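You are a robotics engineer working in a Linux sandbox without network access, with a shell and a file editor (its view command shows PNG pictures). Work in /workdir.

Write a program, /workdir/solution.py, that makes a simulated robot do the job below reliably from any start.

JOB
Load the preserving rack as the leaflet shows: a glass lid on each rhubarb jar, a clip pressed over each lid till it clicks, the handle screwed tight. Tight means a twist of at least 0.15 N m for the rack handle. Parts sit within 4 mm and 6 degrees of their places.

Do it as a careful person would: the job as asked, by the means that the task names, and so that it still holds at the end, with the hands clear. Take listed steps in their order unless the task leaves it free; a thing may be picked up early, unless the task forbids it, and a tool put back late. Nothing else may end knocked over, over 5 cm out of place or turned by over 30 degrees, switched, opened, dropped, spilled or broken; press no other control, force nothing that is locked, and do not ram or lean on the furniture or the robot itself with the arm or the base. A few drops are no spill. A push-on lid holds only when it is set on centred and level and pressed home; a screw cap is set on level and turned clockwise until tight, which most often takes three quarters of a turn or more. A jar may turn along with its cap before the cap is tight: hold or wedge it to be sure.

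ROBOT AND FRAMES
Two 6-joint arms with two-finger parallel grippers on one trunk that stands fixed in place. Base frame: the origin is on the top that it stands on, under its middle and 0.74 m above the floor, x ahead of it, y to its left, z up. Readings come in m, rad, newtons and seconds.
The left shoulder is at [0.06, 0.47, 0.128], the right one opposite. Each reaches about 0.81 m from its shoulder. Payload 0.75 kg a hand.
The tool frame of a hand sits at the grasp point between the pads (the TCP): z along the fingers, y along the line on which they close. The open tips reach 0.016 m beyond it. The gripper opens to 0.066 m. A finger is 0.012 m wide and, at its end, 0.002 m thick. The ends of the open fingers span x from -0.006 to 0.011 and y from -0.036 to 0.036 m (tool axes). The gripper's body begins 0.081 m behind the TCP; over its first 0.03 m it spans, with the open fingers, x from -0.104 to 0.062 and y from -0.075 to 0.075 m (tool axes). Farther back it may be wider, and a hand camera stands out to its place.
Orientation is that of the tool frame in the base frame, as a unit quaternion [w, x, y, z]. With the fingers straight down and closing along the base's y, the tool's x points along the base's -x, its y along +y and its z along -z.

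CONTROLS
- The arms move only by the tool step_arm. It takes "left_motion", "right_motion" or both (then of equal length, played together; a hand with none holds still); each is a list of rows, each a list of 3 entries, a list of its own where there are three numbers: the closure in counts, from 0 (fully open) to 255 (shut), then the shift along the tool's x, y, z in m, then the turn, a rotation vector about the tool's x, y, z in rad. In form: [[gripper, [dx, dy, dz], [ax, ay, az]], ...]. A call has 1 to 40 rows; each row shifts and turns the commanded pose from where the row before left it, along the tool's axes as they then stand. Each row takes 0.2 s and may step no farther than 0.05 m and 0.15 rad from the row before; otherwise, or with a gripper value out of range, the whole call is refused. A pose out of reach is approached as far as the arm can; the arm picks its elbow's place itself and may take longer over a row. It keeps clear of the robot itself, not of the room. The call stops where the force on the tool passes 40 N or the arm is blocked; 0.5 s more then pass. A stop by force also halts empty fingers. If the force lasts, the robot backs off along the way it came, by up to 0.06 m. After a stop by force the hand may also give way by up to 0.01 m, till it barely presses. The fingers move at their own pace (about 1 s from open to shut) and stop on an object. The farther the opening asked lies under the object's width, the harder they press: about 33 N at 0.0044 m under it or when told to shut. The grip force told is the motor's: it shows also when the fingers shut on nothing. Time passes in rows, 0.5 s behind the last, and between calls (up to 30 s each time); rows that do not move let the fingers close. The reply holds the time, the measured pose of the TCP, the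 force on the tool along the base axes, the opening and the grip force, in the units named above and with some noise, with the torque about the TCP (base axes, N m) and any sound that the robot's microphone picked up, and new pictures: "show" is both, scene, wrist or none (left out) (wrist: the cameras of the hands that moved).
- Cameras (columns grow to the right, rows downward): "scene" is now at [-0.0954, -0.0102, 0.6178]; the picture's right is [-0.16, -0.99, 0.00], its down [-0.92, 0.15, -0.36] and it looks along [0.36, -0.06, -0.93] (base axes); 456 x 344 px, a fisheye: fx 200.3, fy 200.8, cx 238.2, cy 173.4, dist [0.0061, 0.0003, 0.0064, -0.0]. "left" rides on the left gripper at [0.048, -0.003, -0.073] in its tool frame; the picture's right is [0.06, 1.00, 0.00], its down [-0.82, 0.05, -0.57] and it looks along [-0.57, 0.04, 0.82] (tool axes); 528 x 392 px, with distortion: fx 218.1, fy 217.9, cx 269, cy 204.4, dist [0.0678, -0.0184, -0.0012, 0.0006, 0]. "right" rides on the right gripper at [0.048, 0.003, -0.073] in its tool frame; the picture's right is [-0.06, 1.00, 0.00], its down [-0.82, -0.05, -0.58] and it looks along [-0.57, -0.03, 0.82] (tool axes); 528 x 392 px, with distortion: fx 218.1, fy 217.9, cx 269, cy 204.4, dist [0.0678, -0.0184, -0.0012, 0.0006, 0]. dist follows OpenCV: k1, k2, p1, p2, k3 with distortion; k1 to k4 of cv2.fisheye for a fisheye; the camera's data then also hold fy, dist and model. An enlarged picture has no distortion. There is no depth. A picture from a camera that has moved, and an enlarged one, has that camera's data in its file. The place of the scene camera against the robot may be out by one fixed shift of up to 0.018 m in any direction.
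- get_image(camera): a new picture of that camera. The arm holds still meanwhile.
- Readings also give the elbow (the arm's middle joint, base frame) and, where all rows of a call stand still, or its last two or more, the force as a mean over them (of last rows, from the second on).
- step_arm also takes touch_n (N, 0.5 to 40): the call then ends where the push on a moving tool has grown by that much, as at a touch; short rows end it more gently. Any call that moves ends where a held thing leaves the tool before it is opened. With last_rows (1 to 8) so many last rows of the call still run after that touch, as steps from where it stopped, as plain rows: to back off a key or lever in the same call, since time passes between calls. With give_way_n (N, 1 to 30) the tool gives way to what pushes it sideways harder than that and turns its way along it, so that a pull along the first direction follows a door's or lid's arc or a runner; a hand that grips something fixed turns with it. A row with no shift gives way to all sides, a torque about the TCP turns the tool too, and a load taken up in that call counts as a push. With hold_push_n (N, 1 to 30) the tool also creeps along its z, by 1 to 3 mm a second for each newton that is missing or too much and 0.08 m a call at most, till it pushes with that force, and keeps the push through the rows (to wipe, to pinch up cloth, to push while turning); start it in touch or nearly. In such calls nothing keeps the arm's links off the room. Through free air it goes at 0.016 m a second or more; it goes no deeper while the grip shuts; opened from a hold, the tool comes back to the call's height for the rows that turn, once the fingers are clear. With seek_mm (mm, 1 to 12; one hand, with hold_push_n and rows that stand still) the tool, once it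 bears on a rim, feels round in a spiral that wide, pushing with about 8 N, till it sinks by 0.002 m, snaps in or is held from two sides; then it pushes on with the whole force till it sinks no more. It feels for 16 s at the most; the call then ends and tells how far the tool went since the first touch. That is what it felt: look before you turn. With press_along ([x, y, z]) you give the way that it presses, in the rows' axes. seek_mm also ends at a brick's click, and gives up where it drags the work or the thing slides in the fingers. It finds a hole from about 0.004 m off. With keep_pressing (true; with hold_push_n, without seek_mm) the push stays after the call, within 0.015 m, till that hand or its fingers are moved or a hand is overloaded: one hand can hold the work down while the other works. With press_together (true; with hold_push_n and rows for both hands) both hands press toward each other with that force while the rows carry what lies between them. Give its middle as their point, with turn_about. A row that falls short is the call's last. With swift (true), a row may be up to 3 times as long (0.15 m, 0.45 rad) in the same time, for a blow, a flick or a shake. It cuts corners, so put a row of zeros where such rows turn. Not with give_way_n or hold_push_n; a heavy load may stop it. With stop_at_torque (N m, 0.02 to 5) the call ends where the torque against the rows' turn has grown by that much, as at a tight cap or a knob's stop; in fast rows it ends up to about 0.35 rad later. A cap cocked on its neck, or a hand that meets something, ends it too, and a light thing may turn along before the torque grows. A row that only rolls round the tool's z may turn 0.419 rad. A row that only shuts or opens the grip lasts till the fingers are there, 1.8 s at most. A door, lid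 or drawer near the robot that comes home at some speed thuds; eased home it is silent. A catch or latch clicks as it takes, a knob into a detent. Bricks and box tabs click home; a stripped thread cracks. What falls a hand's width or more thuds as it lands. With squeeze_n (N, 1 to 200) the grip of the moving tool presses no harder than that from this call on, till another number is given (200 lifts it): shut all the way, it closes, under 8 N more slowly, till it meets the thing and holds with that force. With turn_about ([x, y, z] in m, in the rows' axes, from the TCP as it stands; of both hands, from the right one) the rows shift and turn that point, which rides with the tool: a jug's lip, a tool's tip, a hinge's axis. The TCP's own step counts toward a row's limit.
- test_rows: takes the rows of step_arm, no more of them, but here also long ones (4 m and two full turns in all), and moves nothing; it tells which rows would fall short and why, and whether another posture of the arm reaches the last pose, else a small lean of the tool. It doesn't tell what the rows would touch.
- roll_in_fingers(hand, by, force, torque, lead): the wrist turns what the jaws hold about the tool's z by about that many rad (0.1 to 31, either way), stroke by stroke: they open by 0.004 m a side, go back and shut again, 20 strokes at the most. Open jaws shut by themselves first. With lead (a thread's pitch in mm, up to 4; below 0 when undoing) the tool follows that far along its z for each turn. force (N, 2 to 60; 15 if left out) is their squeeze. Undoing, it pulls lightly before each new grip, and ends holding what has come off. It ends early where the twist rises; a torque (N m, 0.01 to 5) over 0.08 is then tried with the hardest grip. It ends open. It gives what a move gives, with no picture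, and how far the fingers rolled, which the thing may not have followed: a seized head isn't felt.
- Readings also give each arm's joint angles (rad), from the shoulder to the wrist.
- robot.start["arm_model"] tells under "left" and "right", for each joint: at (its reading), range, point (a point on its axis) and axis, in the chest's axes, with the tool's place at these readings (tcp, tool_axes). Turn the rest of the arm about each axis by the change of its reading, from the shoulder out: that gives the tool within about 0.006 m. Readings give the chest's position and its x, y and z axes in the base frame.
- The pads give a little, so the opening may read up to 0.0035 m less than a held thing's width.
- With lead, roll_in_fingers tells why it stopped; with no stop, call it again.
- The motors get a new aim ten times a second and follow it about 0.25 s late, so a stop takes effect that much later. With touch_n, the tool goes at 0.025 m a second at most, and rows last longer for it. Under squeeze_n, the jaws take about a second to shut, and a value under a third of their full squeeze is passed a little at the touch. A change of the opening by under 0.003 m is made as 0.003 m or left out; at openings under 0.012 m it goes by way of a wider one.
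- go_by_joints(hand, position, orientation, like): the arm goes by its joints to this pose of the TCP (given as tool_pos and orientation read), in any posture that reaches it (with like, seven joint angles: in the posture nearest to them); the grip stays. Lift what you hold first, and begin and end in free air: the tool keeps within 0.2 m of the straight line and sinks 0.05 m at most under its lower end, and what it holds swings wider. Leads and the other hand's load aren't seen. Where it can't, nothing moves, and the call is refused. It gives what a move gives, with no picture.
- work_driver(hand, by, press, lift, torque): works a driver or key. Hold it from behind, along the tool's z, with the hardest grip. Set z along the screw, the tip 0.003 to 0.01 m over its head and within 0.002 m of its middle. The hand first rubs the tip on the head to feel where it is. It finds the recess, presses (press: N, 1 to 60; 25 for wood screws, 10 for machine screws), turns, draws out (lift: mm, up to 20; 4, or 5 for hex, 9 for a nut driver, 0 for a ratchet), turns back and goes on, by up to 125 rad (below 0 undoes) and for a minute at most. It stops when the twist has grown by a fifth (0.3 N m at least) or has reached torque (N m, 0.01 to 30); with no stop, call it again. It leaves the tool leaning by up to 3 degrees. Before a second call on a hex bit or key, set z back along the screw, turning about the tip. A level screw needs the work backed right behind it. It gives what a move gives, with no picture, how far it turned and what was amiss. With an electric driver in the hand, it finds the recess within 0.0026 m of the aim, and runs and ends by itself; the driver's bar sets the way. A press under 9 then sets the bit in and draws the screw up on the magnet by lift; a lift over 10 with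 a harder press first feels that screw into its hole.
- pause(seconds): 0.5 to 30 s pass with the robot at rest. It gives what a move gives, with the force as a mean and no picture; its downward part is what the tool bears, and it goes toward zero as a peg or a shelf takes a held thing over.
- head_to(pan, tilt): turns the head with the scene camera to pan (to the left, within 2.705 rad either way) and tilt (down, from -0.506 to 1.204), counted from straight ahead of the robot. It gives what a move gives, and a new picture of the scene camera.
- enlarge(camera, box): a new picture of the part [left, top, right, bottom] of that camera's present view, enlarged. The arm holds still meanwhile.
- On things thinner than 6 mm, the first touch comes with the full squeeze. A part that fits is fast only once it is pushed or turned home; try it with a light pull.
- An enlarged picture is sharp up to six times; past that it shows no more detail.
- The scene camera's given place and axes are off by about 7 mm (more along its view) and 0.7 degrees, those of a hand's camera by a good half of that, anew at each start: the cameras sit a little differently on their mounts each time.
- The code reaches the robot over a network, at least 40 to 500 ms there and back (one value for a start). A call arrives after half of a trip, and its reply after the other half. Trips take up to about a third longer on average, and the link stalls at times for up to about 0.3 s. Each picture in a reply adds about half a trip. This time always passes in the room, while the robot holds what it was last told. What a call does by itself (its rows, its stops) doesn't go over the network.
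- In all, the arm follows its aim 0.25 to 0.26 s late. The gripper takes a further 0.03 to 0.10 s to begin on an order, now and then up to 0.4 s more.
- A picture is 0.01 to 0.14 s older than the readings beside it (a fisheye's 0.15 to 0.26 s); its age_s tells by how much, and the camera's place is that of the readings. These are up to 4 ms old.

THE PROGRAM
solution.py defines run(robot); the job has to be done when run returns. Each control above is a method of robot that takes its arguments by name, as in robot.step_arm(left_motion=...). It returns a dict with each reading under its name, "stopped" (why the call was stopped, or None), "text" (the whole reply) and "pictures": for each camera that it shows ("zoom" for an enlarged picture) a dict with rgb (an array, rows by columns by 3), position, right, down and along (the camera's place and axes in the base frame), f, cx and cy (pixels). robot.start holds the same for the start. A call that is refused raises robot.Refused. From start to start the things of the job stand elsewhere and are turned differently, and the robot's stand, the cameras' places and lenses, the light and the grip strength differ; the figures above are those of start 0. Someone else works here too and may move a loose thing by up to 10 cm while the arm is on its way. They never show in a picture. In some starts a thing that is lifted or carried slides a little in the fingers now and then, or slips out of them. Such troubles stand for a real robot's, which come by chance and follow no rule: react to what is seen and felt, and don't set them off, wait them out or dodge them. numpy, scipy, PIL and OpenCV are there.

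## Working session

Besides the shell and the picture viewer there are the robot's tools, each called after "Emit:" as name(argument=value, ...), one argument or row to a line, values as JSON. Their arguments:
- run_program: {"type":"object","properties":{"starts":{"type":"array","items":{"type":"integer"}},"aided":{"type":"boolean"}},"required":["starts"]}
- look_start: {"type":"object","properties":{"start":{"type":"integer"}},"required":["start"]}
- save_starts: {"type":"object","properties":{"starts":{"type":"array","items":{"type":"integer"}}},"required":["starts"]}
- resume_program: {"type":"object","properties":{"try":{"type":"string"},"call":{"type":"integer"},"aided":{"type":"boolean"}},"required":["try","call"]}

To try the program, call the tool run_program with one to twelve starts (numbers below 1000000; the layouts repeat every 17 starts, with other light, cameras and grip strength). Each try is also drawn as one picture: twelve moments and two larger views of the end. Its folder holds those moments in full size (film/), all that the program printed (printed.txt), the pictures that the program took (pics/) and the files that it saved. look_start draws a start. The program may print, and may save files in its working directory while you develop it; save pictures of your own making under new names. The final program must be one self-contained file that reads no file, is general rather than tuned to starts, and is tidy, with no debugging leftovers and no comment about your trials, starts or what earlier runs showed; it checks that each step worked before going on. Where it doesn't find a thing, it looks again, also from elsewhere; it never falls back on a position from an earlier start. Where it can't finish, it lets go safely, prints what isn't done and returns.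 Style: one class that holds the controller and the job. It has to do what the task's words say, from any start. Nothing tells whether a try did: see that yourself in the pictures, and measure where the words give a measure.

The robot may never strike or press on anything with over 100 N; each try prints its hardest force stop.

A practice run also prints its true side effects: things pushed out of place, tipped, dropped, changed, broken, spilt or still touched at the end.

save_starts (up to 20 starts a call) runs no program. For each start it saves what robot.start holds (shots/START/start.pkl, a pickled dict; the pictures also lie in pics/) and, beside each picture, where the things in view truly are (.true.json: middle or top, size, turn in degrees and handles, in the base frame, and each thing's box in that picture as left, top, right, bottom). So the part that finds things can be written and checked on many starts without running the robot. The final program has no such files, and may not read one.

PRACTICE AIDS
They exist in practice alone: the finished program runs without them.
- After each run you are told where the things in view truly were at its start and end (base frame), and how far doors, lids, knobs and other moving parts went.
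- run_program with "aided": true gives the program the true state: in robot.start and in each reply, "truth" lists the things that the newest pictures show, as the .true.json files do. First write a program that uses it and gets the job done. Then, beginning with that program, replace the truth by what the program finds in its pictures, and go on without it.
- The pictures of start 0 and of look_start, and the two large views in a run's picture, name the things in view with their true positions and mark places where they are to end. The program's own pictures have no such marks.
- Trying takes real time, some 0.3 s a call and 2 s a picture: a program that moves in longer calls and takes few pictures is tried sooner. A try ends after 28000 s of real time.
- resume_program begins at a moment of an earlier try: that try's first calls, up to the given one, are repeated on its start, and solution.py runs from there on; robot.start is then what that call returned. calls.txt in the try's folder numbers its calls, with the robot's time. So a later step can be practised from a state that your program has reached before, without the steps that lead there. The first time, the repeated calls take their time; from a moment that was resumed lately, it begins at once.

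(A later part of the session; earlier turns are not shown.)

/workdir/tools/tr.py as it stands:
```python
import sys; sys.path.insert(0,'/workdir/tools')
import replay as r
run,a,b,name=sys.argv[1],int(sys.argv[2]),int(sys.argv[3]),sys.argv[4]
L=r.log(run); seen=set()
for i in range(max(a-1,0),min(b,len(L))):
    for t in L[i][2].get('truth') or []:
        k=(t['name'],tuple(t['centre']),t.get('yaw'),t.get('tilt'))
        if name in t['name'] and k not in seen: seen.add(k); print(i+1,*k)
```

Emit:
run_program(
  starts=[71,112,90,77,88,91,92,94,97,101,102,105],
  aided=true,
)

```text
start 71: the program ran to its end; ended at 1351 s after 787 calls; force stops 0; side effects: none; picture: runs/031_start71/film.png
truly, at the start (base frame, m): preserving rack middle [0.374, 0.111, 0.014], turned 60.0 degrees; rhubarb jar middle [0.159, -0.107, 0.047], turned 48.0 degrees; glass lid middle [0.582, 0.156, 0.018], turned 39.0 degrees; rhubarb jar middle [0.249, -0.06, 0.047], turned 16.0 degrees; glass lid middle [0.647, 0.222, 0.018], turned 39.0 degrees; rhubarb jar middle [0.207, -0.214, 0.047], turned 61.0 degrees; glass lid middle [0.522, 0.23, 0.018], turned 39.0 degrees; rhubarb jar middle [0.302, -0.157, 0.047], turned 28.0 degrees; glass lid middle [0.587, 0.296, 0.018], turned 39.0 degrees; spring clip middle [0.746, 0.263, 0.029], turned 43.0 degrees; spring clip middle [0.707, 0.311, 0.029], turned 34.0 degrees; spring clip middle [0.668, 0.36, 0.029], turned 41.0 degrees; spring clip middle [0.629, 0.408, 0.029], turned 36.0 degrees; rack handle middle [0.052, -0.129, 0.08], turned 36.0 degrees; preserving rack leaflet middle [0.257, 0.342, 0.133], turned 37.0 degrees; jar board middle [0.186, -0.143, 0.025], turned 36.0 degrees
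truly, at the end (base frame, m): preserving rack middle [0.375, 0.111, 0.014], turned 60.0 degrees; rhubarb jar middle [0.357, 0.172, 0.045], turned 82.0 degrees; glass lid middle [0.357, 0.172, 0.085], turned 24.0 degrees; rhubarb jar middle [0.437, 0.127, 0.045], turned 44.0 degrees; glass lid middle [0.438, 0.128, 0.085], turned 16.0 degrees; rhubarb jar middle [0.39, 0.049, 0.045], turned 75.0 degrees; glass lid middle [0.314, 0.095, 0.085], turned 8.0 degrees; rhubarb jar middle [0.313, 0.095, 0.045], turned 48.0 degrees; glass lid middle [0.389, 0.049, 0.085], turned 7.0 degrees; spring clip middle [0.437, 0.127, 0.088], turned 57.0 degrees; spring clip middle [0.357, 0.172, 0.088], turned 59.0 degrees; spring clip middle [0.39, 0.049, 0.088], turned 58.0 degrees; spring clip middle [0.313, 0.095, 0.088], turned 59.0 degrees; rack handle middle [0.404, 0.115, 0.084], turned 136.0 degrees; preserving rack leaflet middle [0.235, 0.358, 0.133], turned 42.0 degrees; citrus press lever middle [0.631, 0.786, 0.386], turned to 80.0 degrees (shut 80.0, open 0.0)
truly, parts that move: citrus press lever turns from 80 (shut) to 0 (open) degrees: 80 at the start, 80 to 80 on the way, 80 at the end
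At 1003 s: the fingers missed the handle.
At 1103 s: the fingers missed the handle.
At 1174 s: the fingers missed the handle.
At 1272 s: the fingers missed the handle.
Not done: screwing the handle tight.

start 112: the program ran to its end; ended at 1201 s after 737 calls; force stops 0; side effects: none; picture: runs/031_start112/film.png
truly, at the start (base frame, m): preserving rack middle [0.363, 0.127, 0.014], turned 30.0 degrees; rhubarb jar middle [0.162, -0.117, 0.047], turned 54.0 degrees; glass lid middle [0.605, 0.162, 0.018], turned 44.0 degrees; rhubarb jar middle [0.246, -0.061, 0.047], turned 22.0 degrees; glass lid middle [0.664, 0.234, 0.018], turned 44.0 degrees; rhubarb jar middle [0.22, -0.219, 0.047], turned 67.0 degrees; glass lid middle [0.538, 0.23, 0.018], turned 44.0 degrees; rhubarb jar middle [0.308, -0.153, 0.047], turned 34.0 degrees; glass lid middle [0.597, 0.301, 0.018], turned 44.0 degrees; spring clip middle [0.758, 0.284, 0.029], turned 48.0 degrees; spring clip middle [0.715, 0.329, 0.029], turned 39.0 degrees; spring clip middle [0.671, 0.373, 0.029], turned 46.0 degrees; spring clip middle [0.628, 0.417, 0.029], turned 41.0 degrees; rack handle middle [0.057, -0.151, 0.08], turned 42.0 degrees; preserving rack leaflet middle [0.269, 0.338, 0.133], turned 43.0 degrees; lid board middle [0.617, 0.293, 0.005], turned 44.0 degrees
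truly, at the end (base frame, m): preserving rack middle [0.362, 0.128, 0.014], turned 29.0 degrees; rhubarb jar middle [0.424, 0.11, 0.045], turned 79.0 degrees; glass lid middle [0.379, 0.188, 0.085], turned 34.0 degrees; rhubarb jar middle [0.379, 0.188, 0.045], turned 52.0 degrees; glass lid middle [0.425, 0.11, 0.085], turned 18.0 degrees; rhubarb jar middle [0.344, 0.067, 0.045], turned 95.0 degrees; glass lid middle [0.3, 0.145, 0.085], turned 13.0 degrees; rhubarb jar middle [0.301, 0.145, 0.045], turned 64.0 degrees; glass lid middle [0.345, 0.067, 0.085], turned 3.0 degrees; spring clip middle [0.424, 0.11, 0.088], turned 28.0 degrees; spring clip middle [0.379, 0.188, 0.088], turned 29.0 degrees; spring clip middle [0.301, 0.145, 0.088], turned 32.0 degrees; spring clip middle [0.344, 0.067, 0.088], turned 30.0 degrees; rack handle middle [0.362, 0.128, 0.086], turned 81.0 degrees; preserving rack leaflet middle [0.267, 0.334, 0.133], turned 38.0 degrees; citrus press lever middle [0.631, 0.786, 0.386], turned to 80.0 degrees (shut 80.0, open 0.0)
truly, parts that move: citrus press lever turns from 80 (shut) to 0 (open) degrees: 80 at the start, 80 to 80 on the way, 80 at the end
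The rack is loaded and its handle is tight.

start 90: the program ran to its end; ended at 1409 s after 879 calls; force stops 0; side effects: none; picture: runs/031_start90/film.png
truly, at the start (base frame, m): preserving rack middle [0.338, 0.11, 0.014], turned 37.0 degrees; rhubarb jar middle [0.159, -0.11, 0.047], turned 57.0 degrees; glass lid middle [0.612, 0.134, 0.018], turned 47.0 degrees; rhubarb jar middle [0.24, -0.049, 0.047], turned 25.0 degrees; glass lid middle [0.668, 0.208, 0.018], turned 47.0 degrees; rhubarb jar middle [0.223, -0.209, 0.047], turned 70.0 degrees; glass lid middle [0.543, 0.199, 0.018], turned 47.0 degrees; rhubarb jar middle [0.308, -0.138, 0.047], turned 37.0 degrees; glass lid middle [0.598, 0.273, 0.018], turned 47.0 degrees; spring clip middle [0.76, 0.263, 0.029], turned 51.0 degrees; spring clip middle [0.714, 0.306, 0.029], turned 42.0 degrees; spring clip middle [0.669, 0.348, 0.029], turned 49.0 degrees; spring clip middle [0.623, 0.39, 0.029], turned 44.0 degrees; rack handle middle [0.057, -0.148, 0.08], turned 45.0 degrees; preserving rack leaflet middle [0.274, 0.355, 0.133], turned 47.0 degrees; lid board middle [0.618, 0.265, 0.005], turned 47.0 degrees
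truly, at the end (base frame, m): preserving rack middle [0.338, 0.11, 0.014], turned 37.0 degrees; rhubarb jar middle [0.4, 0.101, 0.045], turned 167.0 degrees; glass lid middle [0.346, 0.172, 0.085], turned 38.0 degrees; rhubarb jar middle [0.346, 0.172, 0.045], turned 56.0 degrees; glass lid middle [0.401, 0.101, 0.085], turned 27.0 degrees; rhubarb jar middle [0.327, 0.047, 0.045], turned 90.0 degrees; glass lid middle [0.327, 0.047, 0.085], turned 71.0 degrees; rhubarb jar middle [0.274, 0.118, 0.045], turned 59.0 degrees; glass lid middle [0.275, 0.117, 0.085], turned 13.0 degrees; spring clip middle [0.4, 0.101, 0.088], turned 37.0 degrees; spring clip middle [0.346, 0.172, 0.088], turned 37.0 degrees; spring clip middle [0.327, 0.047, 0.088], turned 37.0 degrees; spring clip middle [0.274, 0.118, 0.088], turned 39.0 degrees; rack handle middle [0.338, 0.11, 0.086], turned 86.0 degrees; preserving rack leaflet middle [0.282, 0.359, 0.133], turned 50.0 degrees; citrus press lever middle [0.631, 0.786, 0.386], turned to 80.0 degrees (shut 80.0, open 0.0)
truly, parts that move: citrus press lever turns from 80 (shut) to 0 (open) degrees: 80 at the start, 80 to 80 on the way, 80 at the end
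At 435 s: the lid slipped out of the fingers.
At 497 s: the lid is not where it was.
The rack is loaded and its handle is tight.

start 77: the program ran to its end; ended at 1461 s after 804 calls; force stops 0; side effects: none; picture: runs/031_start77/film.png
truly, at the start (base frame, m): preserving rack middle [0.329, 0.122, 0.014], turned 47.0 degrees; rhubarb jar middle [0.165, -0.109, 0.047], turned 50.0 degrees; glass lid middle [0.586, 0.14, 0.018], turned 44.0 degrees; rhubarb jar middle [0.254, -0.06, 0.047], turned 18.0 degrees; glass lid middle [0.645, 0.212, 0.018], turned 44.0 degrees; rhubarb jar middle [0.216, -0.215, 0.047], turned 63.0 degrees; glass lid middle [0.52, 0.209, 0.018], turned 44.0 degrees; rhubarb jar middle [0.309, -0.156, 0.047], turned 30.0 degrees; glass lid middle [0.579, 0.28, 0.018], turned 44.0 degrees; spring clip middle [0.74, 0.261, 0.029], turned 48.0 degrees; spring clip middle [0.697, 0.306, 0.029], turned 39.0 degrees; spring clip middle [0.654, 0.351, 0.029], turned 46.0 degrees; spring clip middle [0.611, 0.395, 0.029], turned 41.0 degrees; rack handle middle [0.059, -0.135, 0.08], turned 38.0 degrees; preserving rack leaflet middle [0.216, 0.298, 0.136], turned 58.0 degrees; jar board middle [0.193, -0.145, 0.025], turned 38.0 degrees
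truly, at the end (base frame, m): preserving rack middle [0.329, 0.122, 0.014], turned 47.0 degrees; rhubarb jar middle [0.394, 0.125, 0.045], turned 78.0 degrees; glass lid middle [0.325, 0.184, 0.085], turned 21.0 degrees; rhubarb jar middle [0.326, 0.185, 0.045], turned 35.0 degrees; glass lid middle [0.394, 0.125, 0.085], turned 22.0 degrees; rhubarb jar middle [0.33, 0.059, 0.045], turned 69.0 degrees; glass lid middle [0.265, 0.121, 0.085], turned 10.0 degrees; rhubarb jar middle [0.266, 0.121, 0.045], turned 44.0 degrees; glass lid middle [0.33, 0.059, 0.085], turned -1.0 degrees; spring clip middle [0.394, 0.125, 0.088], turned 46.0 degrees; spring clip middle [0.326, 0.185, 0.088], turned 47.0 degrees; spring clip middle [0.33, 0.059, 0.088], turned 46.0 degrees; spring clip middle [0.266, 0.121, 0.088], turned 46.0 degrees; rack handle middle [0.329, 0.122, 0.086], turned 91.0 degrees; preserving rack leaflet middle [0.217, 0.297, 0.133], turned 47.0 degrees; citrus press lever middle [0.631, 0.786, 0.386], turned to 80.0 degrees (shut 80.0, open 0.0)
truly, parts that move: citrus press lever turns from 80 (shut) to 0 (open) degrees: 80 at the start, 80 to 80 on the way, 80 at the end
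The rack is loaded and its handle is tight.

start 88: the program ran to its end; ended at 1286 s after 767 calls; force stops 0; side effects: none; picture: runs/031_start88/film.png
truly, at the start (base frame, m): preserving rack middle [0.374, 0.111, 0.014], turned 60.0 degrees; rhubarb jar middle [0.159, -0.107, 0.047], turned 48.0 degrees; glass lid middle [0.582, 0.156, 0.018], turned 39.0 degrees; rhubarb jar middle [0.249, -0.06, 0.047], turned 16.0 degrees; glass lid middle [0.647, 0.222, 0.018], turned 39.0 degrees; rhubarb jar middle [0.207, -0.214, 0.047], turned 61.0 degrees; glass lid middle [0.522, 0.23, 0.018], turned 39.0 degrees; rhubarb jar middle [0.302, -0.157, 0.047], turned 28.0 degrees; glass lid middle [0.587, 0.296, 0.018], turned 39.0 degrees; spring clip middle [0.746, 0.263, 0.029], turned 43.0 degrees; spring clip middle [0.707, 0.311, 0.029], turned 34.0 degrees; spring clip middle [0.668, 0.36, 0.029], turned 41.0 degrees; spring clip middle [0.629, 0.408, 0.029], turned 36.0 degrees; rack handle middle [0.052, -0.129, 0.08], turned 36.0 degrees; preserving rack leaflet middle [0.257, 0.342, 0.133], turned 37.0 degrees; lid board middle [0.606, 0.285, 0.005], turned 39.0 degrees
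truly, at the end (base frame, m): preserving rack middle [0.374, 0.11, 0.014], turned 59.0 degrees; rhubarb jar middle [0.437, 0.126, 0.045], turned 79.0 degrees; glass lid middle [0.361, 0.172, 0.085], turned 27.0 degrees; rhubarb jar middle [0.36, 0.172, 0.045], turned 44.0 degrees; glass lid middle [0.437, 0.126, 0.085], turned 17.0 degrees; rhubarb jar middle [0.39, 0.049, 0.045], turned 78.0 degrees; glass lid middle [0.311, 0.094, 0.085], turned 10.0 degrees; rhubarb jar middle [0.312, 0.094, 0.045], turned 51.0 degrees; glass lid middle [0.391, 0.049, 0.085], turned 8.0 degrees; spring clip middle [0.437, 0.126, 0.088], turned 57.0 degrees; spring clip middle [0.36, 0.172, 0.088], turned 57.0 degrees; spring clip middle [0.39, 0.049, 0.088], turned 60.0 degrees; spring clip middle [0.312, 0.094, 0.088], turned 59.0 degrees; rack handle middle [0.374, 0.11, 0.086], turned 104.0 degrees; preserving rack leaflet middle [0.248, 0.321, 0.133], turned 36.0 degrees; citrus press lever middle [0.631, 0.786, 0.386], turned to 80.0 degrees (shut 80.0, open 0.0)
truly, parts that move: citrus press lever turns from 80 (shut) to 0 (open) degrees: 80 at the start, 80 to 80 on the way, 80 at the end
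At 363 s: the jar is not where it was.
The rack is loaded and its handle is tight.

start 91: the program ran to its end; ended at 1390 s after 785 calls; force stops 0; side effects: none; picture: runs/031_start91/film.png
truly, at the start (base frame, m): preserving rack middle [0.334, 0.105, 0.014], turned 63.0 degrees; rhubarb jar middle [0.176, -0.122, 0.047], turned 56.0 degrees; glass lid middle [0.575, 0.152, 0.018], turned 43.0 degrees; rhubarb jar middle [0.258, -0.063, 0.047], turned 24.0 degrees; glass lid middle [0.635, 0.222, 0.018], turned 43.0 degrees; rhubarb jar middle [0.238, -0.221, 0.047], turned 69.0 degrees; glass lid middle [0.51, 0.221, 0.018], turned 43.0 degrees; rhubarb jar middle [0.324, -0.152, 0.047], turned 36.0 degrees; glass lid middle [0.57, 0.291, 0.018], turned 43.0 degrees; spring clip middle [0.731, 0.271, 0.029], turned 47.0 degrees; spring clip middle [0.688, 0.316, 0.029], turned 38.0 degrees; spring clip middle [0.646, 0.361, 0.029], turned 45.0 degrees; spring clip middle [0.603, 0.406, 0.029], turned 40.0 degrees; rack handle middle [0.073, -0.159, 0.08], turned 44.0 degrees; preserving rack leaflet middle [0.223, 0.337, 0.133], turned 44.0 degrees; lid board middle [0.589, 0.282, 0.005], turned 43.0 degrees
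truly, at the end (base frame, m): preserving rack middle [0.334, 0.104, 0.014], turned 63.0 degrees; rhubarb jar middle [0.394, 0.124, 0.045], turned 84.0 degrees; glass lid middle [0.314, 0.164, 0.085], turned 21.0 degrees; rhubarb jar middle [0.314, 0.164, 0.045], turned 43.0 degrees; glass lid middle [0.394, 0.125, 0.085], turned 22.0 degrees; rhubarb jar middle [0.353, 0.043, 0.045], turned 87.0 degrees; glass lid middle [0.273, 0.086, 0.085], turned 13.0 degrees; rhubarb jar middle [0.273, 0.085, 0.045], turned 58.0 degrees; glass lid middle [0.353, 0.043, 0.085], turned 2.0 degrees; spring clip middle [0.394, 0.124, 0.088], turned 64.0 degrees; spring clip middle [0.314, 0.164, 0.088], turned 62.0 degrees; spring clip middle [0.353, 0.043, 0.088], turned 62.0 degrees; spring clip middle [0.273, 0.085, 0.088], turned 63.0 degrees; rack handle middle [0.334, 0.104, 0.086], turned 113.0 degrees; preserving rack leaflet middle [0.222, 0.329, 0.133], turned 45.0 degrees; citrus press lever middle [0.631, 0.786, 0.386], turned to 80.0 degrees (shut 80.0, open 0.0)
truly, parts that move: citrus press lever turns from 80 (shut) to 0 (open) degrees: 80 at the start, 80 to 80 on the way, 80 at the end
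The rack is loaded and its handle is tight.

start 92: the simulator could not run this start; take another

start 94: the program ran to its end; ended at 1073 s after 776 calls; force stops 0; side effects: none; picture: runs/031_start94/film.png
truly, at the start (base frame, m): preserving rack middle [0.329, 0.122, 0.014], turned 47.0 degrees; rhubarb jar middle [0.165, -0.109, 0.047], turned 50.0 degrees; glass lid middle [0.586, 0.14, 0.018], turned 44.0 degrees; rhubarb jar middle [0.254, -0.06, 0.047], turned 18.0 degrees; glass lid middle [0.645, 0.212, 0.018], turned 44.0 degrees; rhubarb jar middle [0.216, -0.215, 0.047], turned 63.0 degrees; glass lid middle [0.52, 0.209, 0.018], turned 44.0 degrees; rhubarb jar middle [0.309, -0.156, 0.047], turned 30.0 degrees; glass lid middle [0.579, 0.28, 0.018], turned 44.0 degrees; spring clip middle [0.74, 0.261, 0.029], turned 48.0 degrees; spring clip middle [0.697, 0.306, 0.029], turned 39.0 degrees; spring clip middle [0.654, 0.351, 0.029], turned 46.0 degrees; spring clip middle [0.611, 0.395, 0.029], turned 41.0 degrees; rack handle middle [0.059, -0.135, 0.08], turned 38.0 degrees; preserving rack leaflet middle [0.218, 0.295, 0.136], turned 57.0 degrees; jar board middle [0.193, -0.145, 0.025], turned 38.0 degrees
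truly, at the end (base frame, m): preserving rack middle [0.33, 0.122, 0.014], turned 47.0 degrees; rhubarb jar middle [0.394, 0.124, 0.045], turned 78.0 degrees; glass lid middle [0.328, 0.187, 0.085], turned 32.0 degrees; rhubarb jar middle [0.328, 0.187, 0.045], turned 40.0 degrees; glass lid middle [0.395, 0.124, 0.085], turned 21.0 degrees; rhubarb jar middle [0.332, 0.059, 0.045], turned 72.0 degrees; glass lid middle [0.268, 0.119, 0.085], turned 13.0 degrees; rhubarb jar middle [0.267, 0.119, 0.045], turned 48.0 degrees; glass lid middle [0.332, 0.06, 0.085], turned 2.0 degrees; spring clip middle [0.394, 0.124, 0.088], turned 44.0 degrees; spring clip middle [0.328, 0.187, 0.088], turned 47.0 degrees; spring clip middle [0.332, 0.059, 0.088], turned 46.0 degrees; spring clip middle [0.267, 0.119, 0.088], turned 46.0 degrees; rack handle middle [0.33, 0.122, 0.086], turned 95.0 degrees; preserving rack leaflet middle [0.225, 0.293, 0.133], turned 46.0 degrees; citrus press lever middle [0.631, 0.786, 0.386], turned to 80.0 degrees (shut 80.0, open 0.0)
truly, parts that move: citrus press lever turns from 80 (shut) to 0 (open) degrees: 80 at the start, 80 to 80 on the way, 80 at the end
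The rack is loaded and its handle is tight.

start 97: the program ran to its end; ended at 1056 s after 755 calls; force stops 0; side effects: none; picture: runs/031_start97/film.png
truly, at the start (base frame, m): preserving rack middle [0.36, 0.105, 0.014], turned 48.0 degrees; rhubarb jar middle [0.172, -0.12, 0.047], turned 55.0 degrees; glass lid middle [0.609, 0.127, 0.018], turned 47.0 degrees; rhubarb jar middle [0.256, -0.064, 0.047], turned 23.0 degrees; glass lid middle [0.665, 0.201, 0.018], turned 47.0 degrees; rhubarb jar middle [0.232, -0.222, 0.047], turned 68.0 degrees; glass lid middle [0.54, 0.192, 0.018], turned 47.0 degrees; rhubarb jar middle [0.32, -0.155, 0.047], turned 35.0 degrees; glass lid middle [0.595, 0.266, 0.018], turned 47.0 degrees; spring clip middle [0.757, 0.255, 0.029], turned 51.0 degrees; spring clip middle [0.712, 0.298, 0.029], turned 42.0 degrees; spring clip middle [0.667, 0.34, 0.029], turned 49.0 degrees; spring clip middle [0.622, 0.383, 0.029], turned 44.0 degrees; rack handle middle [0.068, -0.155, 0.08], turned 43.0 degrees; preserving rack leaflet middle [0.191, 0.243, 0.133], turned 42.0 degrees; jar board middle [0.203, -0.153, 0.025], turned 43.0 degrees
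truly, at the end (base frame, m): preserving rack middle [0.36, 0.104, 0.014], turned 48.0 degrees; rhubarb jar middle [0.424, 0.106, 0.045], turned 89.0 degrees; glass lid middle [0.359, 0.168, 0.085], turned 35.0 degrees; rhubarb jar middle [0.358, 0.168, 0.045], turned 51.0 degrees; glass lid middle [0.424, 0.106, 0.085], turned 28.0 degrees; rhubarb jar middle [0.364, 0.04, 0.045], turned 89.0 degrees; glass lid middle [0.298, 0.102, 0.085], turned 18.0 degrees; rhubarb jar middle [0.298, 0.102, 0.045], turned 53.0 degrees; glass lid middle [0.364, 0.039, 0.085], turned 19.0 degrees; spring clip middle [0.424, 0.106, 0.088], turned 48.0 degrees; spring clip middle [0.358, 0.168, 0.088], turned 46.0 degrees; spring clip middle [0.364, 0.04, 0.088], turned 49.0 degrees; spring clip middle [0.298, 0.102, 0.088], turned 48.0 degrees; rack handle middle [0.36, 0.104, 0.086], turned 90.0 degrees; preserving rack leaflet middle [0.188, 0.242, 0.133], turned 45.0 degrees; citrus press lever middle [0.631, 0.786, 0.386], turned to 80.0 degrees (shut 80.0, open 0.0)
truly, parts that move: citrus press lever turns from 80 (shut) to 0 (open) degrees: 80 at the start, 80 to 80 on the way, 80 at the end
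The rack is loaded and its handle is tight.

start 101: the simulator could not run this start; take another

start 102: the program ran to its end; ended at 1302 s after 838 calls; force stops 0; side effects: none; picture: runs/031_start102/film.png
truly, at the start (base frame, m): preserving rack middle [0.358, 0.12, 0.014], turned 35.0 degrees; rhubarb jar middle [0.184, -0.119, 0.047], turned 54.0 degrees; glass lid middle [0.621, 0.126, 0.018], turned 46.0 degrees; rhubarb jar middle [0.269, -0.064, 0.047], turned 22.0 degrees; glass lid middle [0.677, 0.2, 0.018], turned 46.0 degrees; rhubarb jar middle [0.242, -0.222, 0.047], turned 67.0 degrees; glass lid middle [0.552, 0.191, 0.018], turned 46.0 degrees; rhubarb jar middle [0.331, -0.156, 0.047], turned 34.0 degrees; glass lid middle [0.608, 0.265, 0.018], turned 46.0 degrees; spring clip middle [0.77, 0.254, 0.029], turned 50.0 degrees; spring clip middle [0.725, 0.296, 0.029], turned 41.0 degrees; spring clip middle [0.68, 0.339, 0.029], turned 48.0 degrees; spring clip middle [0.635, 0.382, 0.029], turned 43.0 degrees; rack handle middle [0.08, -0.152, 0.08], turned 42.0 degrees; preserving rack leaflet middle [0.14, 0.256, 0.133], turned 48.0 degrees
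truly, at the end (base frame, m): preserving rack middle [0.358, 0.12, 0.014], turned 35.0 degrees; rhubarb jar middle [0.422, 0.109, 0.045], turned 87.0 degrees; glass lid middle [0.37, 0.184, 0.085], turned 36.0 degrees; rhubarb jar middle [0.37, 0.183, 0.045], turned 50.0 degrees; glass lid middle [0.422, 0.109, 0.085], turned 18.0 degrees; rhubarb jar middle [0.348, 0.058, 0.045], turned 107.0 degrees; glass lid middle [0.296, 0.131, 0.085], turned 16.0 degrees; rhubarb jar middle [0.296, 0.131, 0.045], turned 63.0 degrees; glass lid middle [0.349, 0.057, 0.085], turned 16.0 degrees; spring clip middle [0.422, 0.109, 0.088], turned 36.0 degrees; spring clip middle [0.37, 0.183, 0.088], turned 36.0 degrees; spring clip middle [0.348, 0.058, 0.088], turned 36.0 degrees; spring clip middle [0.296, 0.131, 0.088], turned 37.0 degrees; rack handle middle [0.358, 0.12, 0.086], turned 77.0 degrees; preserving rack leaflet middle [0.142, 0.254, 0.133], turned 47.0 degrees; lid board middle [0.629, 0.257, 0.005], turned 46.0 degrees
At 294 s: the jar is not where it was.
The rack is loaded and its handle is tight.

start 105: the program ran to its end; ended at 1030 s after 760 calls; force stops 0; side effects: none; picture: runs/031_start105/film.png
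truly, at the start (base frame, m): preserving rack middle [0.374, 0.111, 0.014], turned 60.0 degrees; rhubarb jar middle [0.159, -0.107, 0.047], turned 48.0 degrees; glass lid middle [0.582, 0.156, 0.018], turned 39.0 degrees; rhubarb jar middle [0.249, -0.06, 0.047], turned 16.0 degrees; glass lid middle [0.647, 0.222, 0.018], turned 39.0 degrees; rhubarb jar middle [0.207, -0.214, 0.047], turned 61.0 degrees; glass lid middle [0.522, 0.23, 0.018], turned 39.0 degrees; rhubarb jar middle [0.302, -0.157, 0.047], turned 28.0 degrees; glass lid middle [0.587, 0.296, 0.018], turned 39.0 degrees; spring clip middle [0.746, 0.263, 0.029], turned 43.0 degrees; spring clip middle [0.707, 0.311, 0.029], turned 34.0 degrees; spring clip middle [0.668, 0.36, 0.029], turned 41.0 degrees; spring clip middle [0.629, 0.408, 0.029], turned 36.0 degrees; rack handle middle [0.052, -0.129, 0.08], turned 36.0 degrees; preserving rack leaflet middle [0.257, 0.342, 0.133], turned 37.0 degrees; lid board middle [0.606, 0.285, 0.005], turned 39.0 degrees
truly, at the end (base frame, m): preserving rack middle [0.37, 0.111, 0.014], turned 57.0 degrees; rhubarb jar middle [0.433, 0.123, 0.045], turned 83.0 degrees; glass lid middle [0.356, 0.173, 0.085], turned 22.0 degrees; rhubarb jar middle [0.357, 0.173, 0.045], turned 38.0 degrees; glass lid middle [0.433, 0.124, 0.085], turned 15.0 degrees; rhubarb jar middle [0.383, 0.049, 0.045], turned 80.0 degrees; glass lid middle [0.307, 0.098, 0.085], turned 6.0 degrees; rhubarb jar middle [0.307, 0.099, 0.045], turned 44.0 degrees; glass lid middle [0.383, 0.049, 0.085], turned 4.0 degrees; spring clip middle [0.433, 0.123, 0.088], turned 55.0 degrees; spring clip middle [0.357, 0.173, 0.088], turned 55.0 degrees; spring clip middle [0.383, 0.049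, 0.088], turned 55.0 degrees; spring clip middle [0.307, 0.099, 0.088], turned 57.0 degrees; rack handle middle [0.37, 0.111, 0.086], turned 82.0 degrees; preserving rack leaflet middle [0.254, 0.335, 0.133], turned 41.0 degrees; citrus press lever middle [0.631, 0.786, 0.386], turned to 80.0 degrees (shut 80.0, open 0.0)
truly, parts that move: citrus press lever turns from 80 (shut) to 0 (open) degrees: 80 at the start, 80 to 80 on the way, 80 at the end
The rack is loaded and its handle is tight.
```

```bash
cd /workdir; r=031_start71; n=$(grep "DONE clip 4" runs/$r/notes.txt | cut -d' ' -f1); m=$(grep TROUBLE runs/$r/notes.txt | head -1 | cut -d' ' -f1); awk -v a=$((n)) -v b=$((m)) '$1>=a && $1<=b' runs/$r/notes.txt | grep -v "glide" | uniq | cut -c1-200; python3 tools/tr.py $r $n $m handle | tail -32
```

```text
556 DONE clip 4 t 857
558 locate handle shift [-1.4  0.8  4.1] turn [ 0.  -1.2 -0.2] q 0.28 skew [ 6.  -0.5 -0. ]
560 locate handle shift [-0.3 -1.2 -0.1] turn [ 0.2 -0.8  0.1] q 0.28 skew [ 5.3 -0.6 -0. ]
567 grip handle 0.0308 20.0
569 held handle shift [ 2.3  1.3 -0.2] turn [-0.6  0.8  0.2] q 0.41 skew [ 4.8 -0.7 -0. ]
571 held handle shift [-0.2  0.1  0.4] turn [-0.  -0.1  0. ] q 0.35 skew [ 4.8 -0.7 -0. ]
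571 locate rack shift [-1.1  1.8 -2.1] turn [-0.3 -0.1 -0.3] q 0.49 skew [ 4.8 -0.7 -0. ]
576 held handle shift [-0.4 -0.1  0.1] turn [ 0.  0. -0.] q 0.28 skew [ 4.9 -0.5 -0. ]
576 locate rack shift [ 1.1 -1.6 -0.3] turn [ 0.1 -0.4  1.2] q 0.43 skew [ 4.9 -0.5 -0. ]
580 held handle shift [ 0.3 -0.5  0.2] turn [ 0.2  0.2 -0.1] q 0.32 skew [ 4.7 -0.3 -0. ]
580 locate rack shift [ 0.5 -0.5 -1.3] turn [1.2 0.3 1. ] q 0.42 skew [ 4.7 -0.3 -0. ]
586 TRUE true [0.375, 0.112] foot 0.025 yaw 95.0 tilt 1 true [0.375, 0.111] foot 0.0 yaw 60.0 tilt 0
586 over handle [-0.3  0.4  6.9] tilt 0.3
597 lowered 2.7
597 TRUE true [0.381, 0.109] foot 0.025 yaw 95.0 tilt 1 true [0.375, 0.111] foot 0.0 yaw 60.0 tilt 0
597 down handle [ 8.1 -4.6  6.7] tilt 1.0
600 TRUE true [0.371, 0.114] foot 0.027 yaw 95.0 tilt 1 true [0.375, 0.111] foot 0.0 yaw 60.0 tilt 0
600 over handle [-1.2  0.1  9.1] tilt 1.3
605 lowered 4.0
607 held handle shift [ 5.7  0.  -2.5] turn [ 0.   2.7 -0. ] q 0.26 skew [ 4.3 -1.  -0. ]
607 TRUE true [0.372, 0.112] foot 0.025 yaw 95.0 tilt 1 true [0.375, 0.111] foot 0.0 yaw 60.0 tilt 0
607 down handle [-4.4  0.6  7. ] tilt 1.1
614 TRUE true [0.374, 0.112] foot 0.028 yaw 95.0 tilt 1 true [0.375, 0.111] foot 0.0 yaw 60.0 tilt 0
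614 over handle [-2.   0.6 10.5] tilt 1.0
622 lowered -0.7
624 held handle shift [ 2.3  1.9 -1. ] turn [-0.9  1.   0.4] q 0.30 skew [ 4.3 -1.  -0. ]
624 TRUE true [0.375, 0.111] foot 0.02 yaw 95.0 tilt 0 true [0.375, 0.111] foot 0.0 yaw 60.0 tilt 0
624 down handle [-3.1  1.5  2. ] tilt 1.8
628 locate rack shift [ 0.1  1.2 -0.7] turn [ 1.  -0.1  0.2] q 0.47 skew [ 4.3 -1.  -0. ]
628 locate handle shift [-1.3 -0.8  3.1] turn [ 0.6  1.5 -0.1] q 0.32 skew [ 3.9 -1.3 -0. ]
628 inspect handle [-1.3 -0.8  3.1] [-0.4 -1.3  2. ] [ 1.6 -0.7] 0.32 true [0.375, 0.111] foot 0.02 yaw 95.0 tilt 0
629 DONE setting the handle on t 954
631 locate rack shift [-2.  -3.2  2.9] turn [-0.8  0.7 -1.1] q 0.42 skew [ 3.9 -1.3 -0. ]
641 grip handle 0.0293 1.0
642 screw 0.25 0.055 [374.  115.2 142.7] [5.4, -4.8, -1.3]
643 screw 0.5 0.027 [374.2 115.3 142.9] [5.3, -5.9, -1.1]
644 screw 0.75 0.03 [373.9 115.4 143.2] [0.3, -0.9, -0.7]
645 screw 1.0 0.025 [374.1 115.2 143.4] [1.6, -1.1, -0.2]
646 screw 1.25 0.0 [374.1 115.1 143.6] [1.6, -1.1, 0.0]
647 screw 1.5 -0.005 [373.8 114.9 143.8] [4.1, -4.7, -0.8]
648 screw 1.75 0.016 [373.9 114.9 144. ] [1.1, -3.1, -0.2]
649 screw 2.0 0.015 [374.1 115.3 144.2] [1.0, -1.9, -0.2]
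650 screw 2.25 0.011 [373.8 115.1 144.3] [3.1, -2.8, 0.1]
651 screw 2.5 0.021 [373.8 115.2 144.6] [3.1, -2.9, -0.4]
652 screw 2.75 -0.019 [374.  115.  144.8] [3.9, -4.9, -1.1]
653 screw 3.0 0.051 [374.  114.9 145. ] [3.4, -4.7, -2.3]
654 screw 3.25 0.033 [374.3 114.9 145.1] [1.8, -3.1, -2.7]
655 screw 3.5 0.053 [374.2 114.8 145.3] [0.5, -1.0, -4.4]
656 screw 3.75 0.015 [375.  114.9 145.5] [3.2, -2.5, -1.0]
657 screw 4.0 0.014 [374.1 115.5 146.2] [-7.1, 6.9, -7.4]
658 screw 4.25 0.078 [374.6 115.  146.5] [1.1, 0.2, -3.2]
659 screw 4.5 0.01 [374.8 114.2 146.5] [5.4, -6.4, -0.8]
660 screw 4.75 0.027 [374.6 114.5 146.5] [0.4, -1.5, -1.1]
661 screw 5.0 -0.025 [374.3 115.1 146.5] [-2.7, 2.9, -4.9]
662 screw 5.25 -0.011 [374.3 114.9 146.8] [1.1, -1.8, -0.9]
665 grip handle 0.0 0.0
665 TROUBLE the fingers missed the handle ['screw_handle', 'shut_on']
611 rack handle (0.374, 0.114, 0.097) 95.0 1
612 rack handle (0.374, 0.112, 0.098) 95.0 1
613 rack handle (0.374, 0.112, 0.099) 95.0 1
615 rack handle (0.375, 0.112, 0.097) 95.0 1
616 rack handle (0.375, 0.111, 0.097) 95.0 1
617 rack handle (0.375, 0.111, 0.096) 95.0 1
618 rack handle (0.375, 0.111, 0.095) 95.0 1
619 rack handle (0.374, 0.111, 0.091) 95.0 0
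620 rack handle (0.375, 0.111, 0.091) 95.0 0
642 rack handle (0.375, 0.111, 0.091) 81.0 0
643 rack handle (0.375, 0.111, 0.092) 66.0 0
644 rack handle (0.375, 0.111, 0.092) 52.0 0
645 rack handle (0.375, 0.11, 0.092) 37.0 0
646 rack handle (0.375, 0.11, 0.093) 23.0 0
647 rack handle (0.375, 0.11, 0.093) 9.0 0
648 rack handle (0.375, 0.11, 0.093) -6.0 1
649 rack handle (0.375, 0.11, 0.093) -20.0 0
650 rack handle (0.375, 0.11, 0.093) -35.0 1
651 rack handle (0.375, 0.11, 0.094) -49.0 1
652 rack handle (0.375, 0.11, 0.094) -63.0 0
653 rack handle (0.375, 0.11, 0.094) -78.0 0
654 rack handle (0.375, 0.11, 0.094) -92.0 0
655 rack handle (0.375, 0.109, 0.094) -106.0 0
656 rack handle (0.375, 0.11, 0.095) -120.0 0
657 rack handle (0.374, 0.11, 0.095) -135.0 0
658 rack handle (0.375, 0.11, 0.096) -149.0 0
659 rack handle (0.375, 0.109, 0.096) -164.0 0
660 rack handle (0.375, 0.109, 0.096) -178.0 0
661 rack handle (0.375, 0.11, 0.096) 168.0 0
662 rack handle (0.374, 0.109, 0.096) 153.0 1
663 rack handle (0.375, 0.103, 0.095) 146.0 4
664 rack handle (0.404, 0.115, 0.084) 136.0 25
```

```bash
cd /workdir; r=031_start71; awk '$1>=629 && $1<=642' runs/$r/notes.txt | grep glide | cut -c1-150; python3 - <<'E'
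import glob,re,numpy as np,sys
sys.path.insert(0,'tools'); import replay as r
for f in sorted(glob.glob('runs/0[23][9015]_*/notes.txt')):
    t=open(f).read(); S=re.findall(r'^(\d+) screw (\S+) (\S+) \[([^\]]*)\] \[([^\]]*)\]',t,re.M)
    if len(S)<21: continue
    L=r.log(f.split('/')[1]); r.log.cache_clear()
    def hz(i): return [x['centre'][2]*1e3 for x in L[int(i)-1][2]['truth'] if x['name']=='rack handle'][0]
    z=[float(s[3].split()[2]) for s in S]; F=[float(s[4].split(',')[2]) for s in S]
    print(f[5:18],'dz',[round(z[k]-z[0],1) for k in (5,10,15,19)],'Fz',[round(np.mean(F[k:k+5])) for k in (0,5,10,15)],'true',[int(hz(S[k][0])) for k in (0,5,10,15,19,len(S)-1)],'tot',S[-1][1],'zend %.1f'%(z[-1]-z[0]))
E
```

```text
630   glide l [16.2  0.2  1.5] err [-0.3 -0.3  0.7] trim [ 0.   1.3 -6.6  1.1  1.9 -0.3] F [-11.7  11.4  -6.4]
632   glide l [  0.6  -1.4 -16.3] err [1.5 1.5 1.4] trim [-0.1 -0.8  1.8 -5.7  0.4  1.7] F [ 2.2 -2.5  5.4]
633   glide l [-1.5 -1.5 -0. ] err [-0.4 -1.  -0.6] trim [-1.2 -0.  -1.9  1.7  2.   0.5] F [ 2.5 -2.6  3.9]
634   glide l [ 0.4  1.  -0. ] err [-0.8  0.2 -0.7] trim [-0.9 -2.5 -0.2 -0.1 -4.5  1. ] F [-4.8  4.1 -0.4]
635   glide l [  0.8  -0.2 -30.1] err [0.8 0.4 0.8] trim [-0.9 -1.3  0.6 -2.3 -1.   0.4] F [ 1.5 -2.4  5. ]
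636   glide l [-0.8 -0.4  0. ] err [-0.9 -0.6 -1.3] trim [-0.5 -2.2 -2.6 -0.6 -1.9  0.7] F [-2.8  2.3  1.7]
637   glide l [ 0.9  0.6 -0. ] err [ 0.4  0.8 -1.8] trim [-1.2 -6.3 -1.9 -3.2 -0.9 -0.1] F [-0.1  0.1  2.6]
638   glide l [-0.4 -0.8  2.3] err [-0.7  0.2 -1.4] trim [-1.9 -8.9 -2.6 -2.7 -3.8 -0.8] F [ 1.  -1.3 -3.8]
025_start50/n dz [-0.3, -0.8, -1.2, -1.4] Fz [0, 0, 1, 5] true [91, 91, 90, 90, 90, 86] tot 25.26 zend -8.6
025_start58/n dz [-0.5, -0.9, -1.4, -1.9] Fz [6, 5, 4, 0] true [91, 90, 90, 90, 90, 86] tot 25.25 zend -9.2
025_start60/n dz [-0.4, -0.8, -1.2, -1.5] Fz [2, 3, 0, 2] true [91, 90, 90, 90, 90, 86] tot 25.23 zend -7.9
025_start63/n dz [-0.3, -0.6, -1.2, -1.5] Fz [1, 1, 0, 4] true [91, 90, 90, 90, 90, 86] tot 25.0 zend -7.4
025_start64/n dz [-0.1, -0.4, -0.6, -1.0] Fz [1, 0, 3, 2] true [91, 90, 90, 90, 90, 86] tot 25.21 zend -6.7
025_start68/n dz [-0.1, -0.4, -0.8, -1.3] Fz [3, 5, 2, 0] true [91, 91, 90, 90, 90, 86] tot 25.34 zend -3.2
025_start72/n dz [-0.2, -0.5, -1.0, -1.1] Fz [0, 0, 2, 1] true [91, 90, 90, 90, 90, 86] tot 25.23 zend -7.8
025_start73/n dz [-0.4, -0.2, -0.9, -1.2] Fz [9, 8, 4, 2] true [91, 90, 90, 90, 90, 86] tot 25.05 zend -8.2
029_start110/ dz [-0.3, -0.7, -0.9, -1.3] Fz [2, 0, 0, 0] true [91, 90, 90, 90, 90, 86] tot 25.19 zend -4.6
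029_start113/ dz [-0.8, -1.0, -1.6, -2.3] Fz [3, 4, 6, 0] true [91, 90, 90, 90, 90, 86] tot 25.18 zend -8.9
029_start117/ dz [-0.8, -1.0, -1.5, -1.9] Fz [5, 7, 4, 2] true [91, 90, 90, 90, 90, 86] tot 24.88 zend -9.3
029_start121/ dz [-0.4, -1.2, -1.7, -2.1] Fz [4, 7, 1, 3] true [91, 90, 90, 90, 90, 86] tot 25.42 zend -9.5
029_start65/n dz [-0.2, -0.5, -1.0, -1.2] Fz [2, 0, 2, 4] true [91, 90, 90, 90, 90, 86] tot 25.19 zend -6.4
029_start67/n dz [-0.1, -0.2, -0.2, -0.3] Fz [1, 0, -2, -3] true [91, 90, 90, 90, 90, 86] tot 25.23 zend 4.1
029_start78/n dz [-0.4, -0.6, -1.0, -1.4] Fz [1, 0, 0, 3] true [91, 90, 90, 90, 90, 86] tot 25.27 zend -7.0
029_start81/n dz [-0.6, -0.8, -1.4, -1.7] Fz [4, 3, 3, 3] true [91, 90, 90, 90, 90, 86] tot 25.11 zend -6.9
029_start82/n dz [-0.5, -1.1, -1.4, -2.0] Fz [2, 1, 1, 2] true [91, 90, 90, 90, 90, 86] tot 25.18 zend -7.2
030_start134/ dz [-0.3, -0.6, -1.1, -1.0] Fz [2, 1, 2, 7] true [91, 90, 90, 90, 90, 86] tot 25.19 zend -7.8
030_start77/n dz [-0.4, -0.7, -1.0, -1.4] Fz [1, 3, 3, 3] true [91, 90, 90, 90, 90, 86] tot 25.16 zend -7.4
030_start80/n dz [-1.3, -2.1, -2.4, -3.2] Fz [4, 4, 1, 1] true [91, 90, 90, 90, 90, 86] tot 25.04 zend -10.5
030_start89/n dz [-0.5, -1.5, -1.8, -2.2] Fz [2, 1, 1, 0] true [91, 90, 90, 90, 90, 86] tot 25.19 zend -7.8
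030_start98/n dz [-0.7, -0.8, -1.5, -1.9] Fz [2, 5, 5, 1] true [91, 90, 90, 90, 90, 86] tot 25.27 zend -8.6
031_start102/ dz [-0.6, -1.0, -1.4, -1.6] Fz [1, 2, 1, 5] true [91, 90, 90, 90, 90, 86] tot 25.19 zend -7.8
031_start105/ dz [-0.4, -1.1, -1.5, -1.9] Fz [-2, -1, -1, 0] true [91, 91, 90, 90, 90, 86] tot 25.82 zend -5.2
031_start112/ dz [-0.2, -0.8, -1.3, -1.5] Fz [1, 0, 3, 4] true [91, 91, 90, 90, 90, 86] tot 25.1 zend -8.4
031_start71/n dz [1.1, 2.1, 3.5, 3.8] Fz [-1, 0, -2, -3] true [91, 93, 94, 95, 96, 96] tot 5.25 zend 4.1
031_start77/n dz [-0.5, -0.8, -1.4, -1.6] Fz [2, 0, 3, 6] true [91, 90, 90, 90, 90, 86] tot 25.13 zend -7.3
031_start88/n dz [0.0, -0.2, -0.8, -0.7] Fz [2, 6, 7, 3] true [91, 90, 90, 90, 90, 86] tot 25.19 zend -3.9
031_start90/n dz [-0.5, -0.9, -1.5, -2.0] Fz [2, 6, 5, 2] true [91, 90, 90, 90, 90, 86] tot 25.3 zend -8.7
031_start91/n dz [-0.3, -1.1, -1.5, -1.9] Fz [4, -2, 2, 2] true [91, 90, 90, 90, 90, 86] tot 25.29 zend -7.5
031_start94/n dz [-0.3, -1.1, -1.4, -1.7] Fz [4, 2, 1, 2] true [91, 90, 90, 90, 90, 86] tot 25.24 zend -6.7
031_start97/n dz [-0.4, -0.7, -1.4, -1.8] Fz [2, 7, 5, 2] true [91, 90, 90, 90, 90, 86] tot 25.41 zend -7.7
```

```bash
cd /workdir; cat tools/sum.sh; sed -i 's/    if k not in(.early.,1) and/    if k not in("early",1,2) and/; /^A=np.array/d' tools/press.py; python3 tools/press.py 031; python3 tools/hov.py 031 | tail -7; python3 tools/clipstat.py lid 031; grep -c "down handle" runs/031*/notes.txt; grep -h "wide\| error" runs/031*/notes.txt | cut -c1-130 | sed 's/np.float64//g' | head -40
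```

```text
#!/bin/sh
# sum.sh 024 : troubles of a batch
for d in /workdir/runs/$1_*; do echo "== $(basename $d) $(grep DONE $d/notes.txt | tail -1)"; grep -E "TROUBLE|heard: (thud|pop|crack)" $d/notes.txt | cut -c1-${2:-150} | head -${3:-6}; done
031_start91 359 0.9 none | j 3.1 -1.8 43 l 2.2 t1 F6 | j 3.1 -1.8 43 l 2.2 t1 F18 | j 4.0 -1.3 43 l 3.2 t1 F27 | j 4.0 -1.3 43 l 2.8 t1 F35
Counter({2: 40, 'none': 1})
   along -1.59  0.93  corr along2  0.57 tilt  0.17
  across  0.39  0.93  corr along2  0.14 tilt -0.19
      dz  0.20  1.32  corr along2 -0.29 tilt -0.33
    tilt  1.52  1.05  corr along2  0.21 tilt  1.00
  along2 -1.13  1.15  corr along2  1.00 tilt  0.21
 across2  0.18  1.06  corr along2  0.00 tilt -0.22
     est -1.31  0.51  corr along2  0.10 tilt -0.02
40 mean [-0.2  0.2  0.2 85.8  0.5] sd [0.9 0.8 0.7 0.8 0. ]
[[ 1.  -0.2 -0.1  0.7  0.1]
 [-0.2  1.   0.2 -0.4 -0.2]
 [-0.1  0.2  1.  -0.1 -0.2]
 [ 0.7 -0.4 -0.1  1.   0.1]
 [ 0.1 -0.2 -0.2  0.1  1. ]]
runs/031_start102/notes.txt:2
runs/031_start105/notes.txt:2
runs/031_start112/notes.txt:2
runs/031_start71/notes.txt:3
runs/031_start77/notes.txt:5
runs/031_start88/notes.txt:2
runs/031_start90/notes.txt:2
runs/031_start91/notes.txt:3
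runs/031_start94/notes.txt:4
runs/031_start97/notes.txt:2
46 error [33.8  9.3  5.5]
64 error [33.6  9.7  6.1]
173 error [-3.1 -2.6  5.8]
45 error [ 9.8 18.8  2.9]
45 error [15.  17.1  5.2]
63 wide [(0.42), (0.38), (0.3), (0.22)] [0. 0. 0.]
73 wide [(0.44), (0.38), (0.27), (0.22)] [0. 0. 0.]
45 error [-1.4 -6.7  2.3]
683 wide [(0.44), (0.49), (0.37), (0.27)] [-92.   41.4  11.1]
686 wide [0.35, (0.4), (0.3), (0.21)] [ 77.9 -47.5   2.5]
686 error [-14.7  -3.9  12.7]
688 wide [(0.43), (0.48), (0.36), (0.27)] [-78.5  48.    1.1]
717 error [-0.2  0.8  3.1]
719 wide [(0.43), (0.48), (0.37), (0.27)] [-78.9  45.8  -0.9]
747 wide [(0.44), (0.5), (0.38), (0.25)] [-76.6  49.   -1.7]
750 wide [0.35, (0.4), (0.21), (0.3)] [ 77.7 -48.1   2.9]
750 error [-3.  -0.2  0.8]
752 wide [(0.43), (0.48), (0.37), (0.27)] [-78.4  47.8   0.4]
45 error [ 3.8 -2.2  7.6]
54 error [14.4  5.1 -1.3]
214 error [-18.6   0.6   9.5]
39 wide [0.35, (0.42), (0.25), (0.22)] [45.4  9.8  2.2]
42 error [39.   6.5  2.6]
60 error [36.3  6.1  6.7]
271 error [-6.1 -4.4  9.2]
295 error [-2.4 -0.5  2.7]
45 error [-6.1 -4.9  0.7]
89 wide [(0.43), (0.37), (0.15), (0.26)] [0. 0. 0.]
91 wide [(0.42), (0.39), (0.24), (0.14)] [0. 0. 0.]
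45 error [23.9  1.2  5.1]
50 error [-2.4  2.3 -1.4]
```

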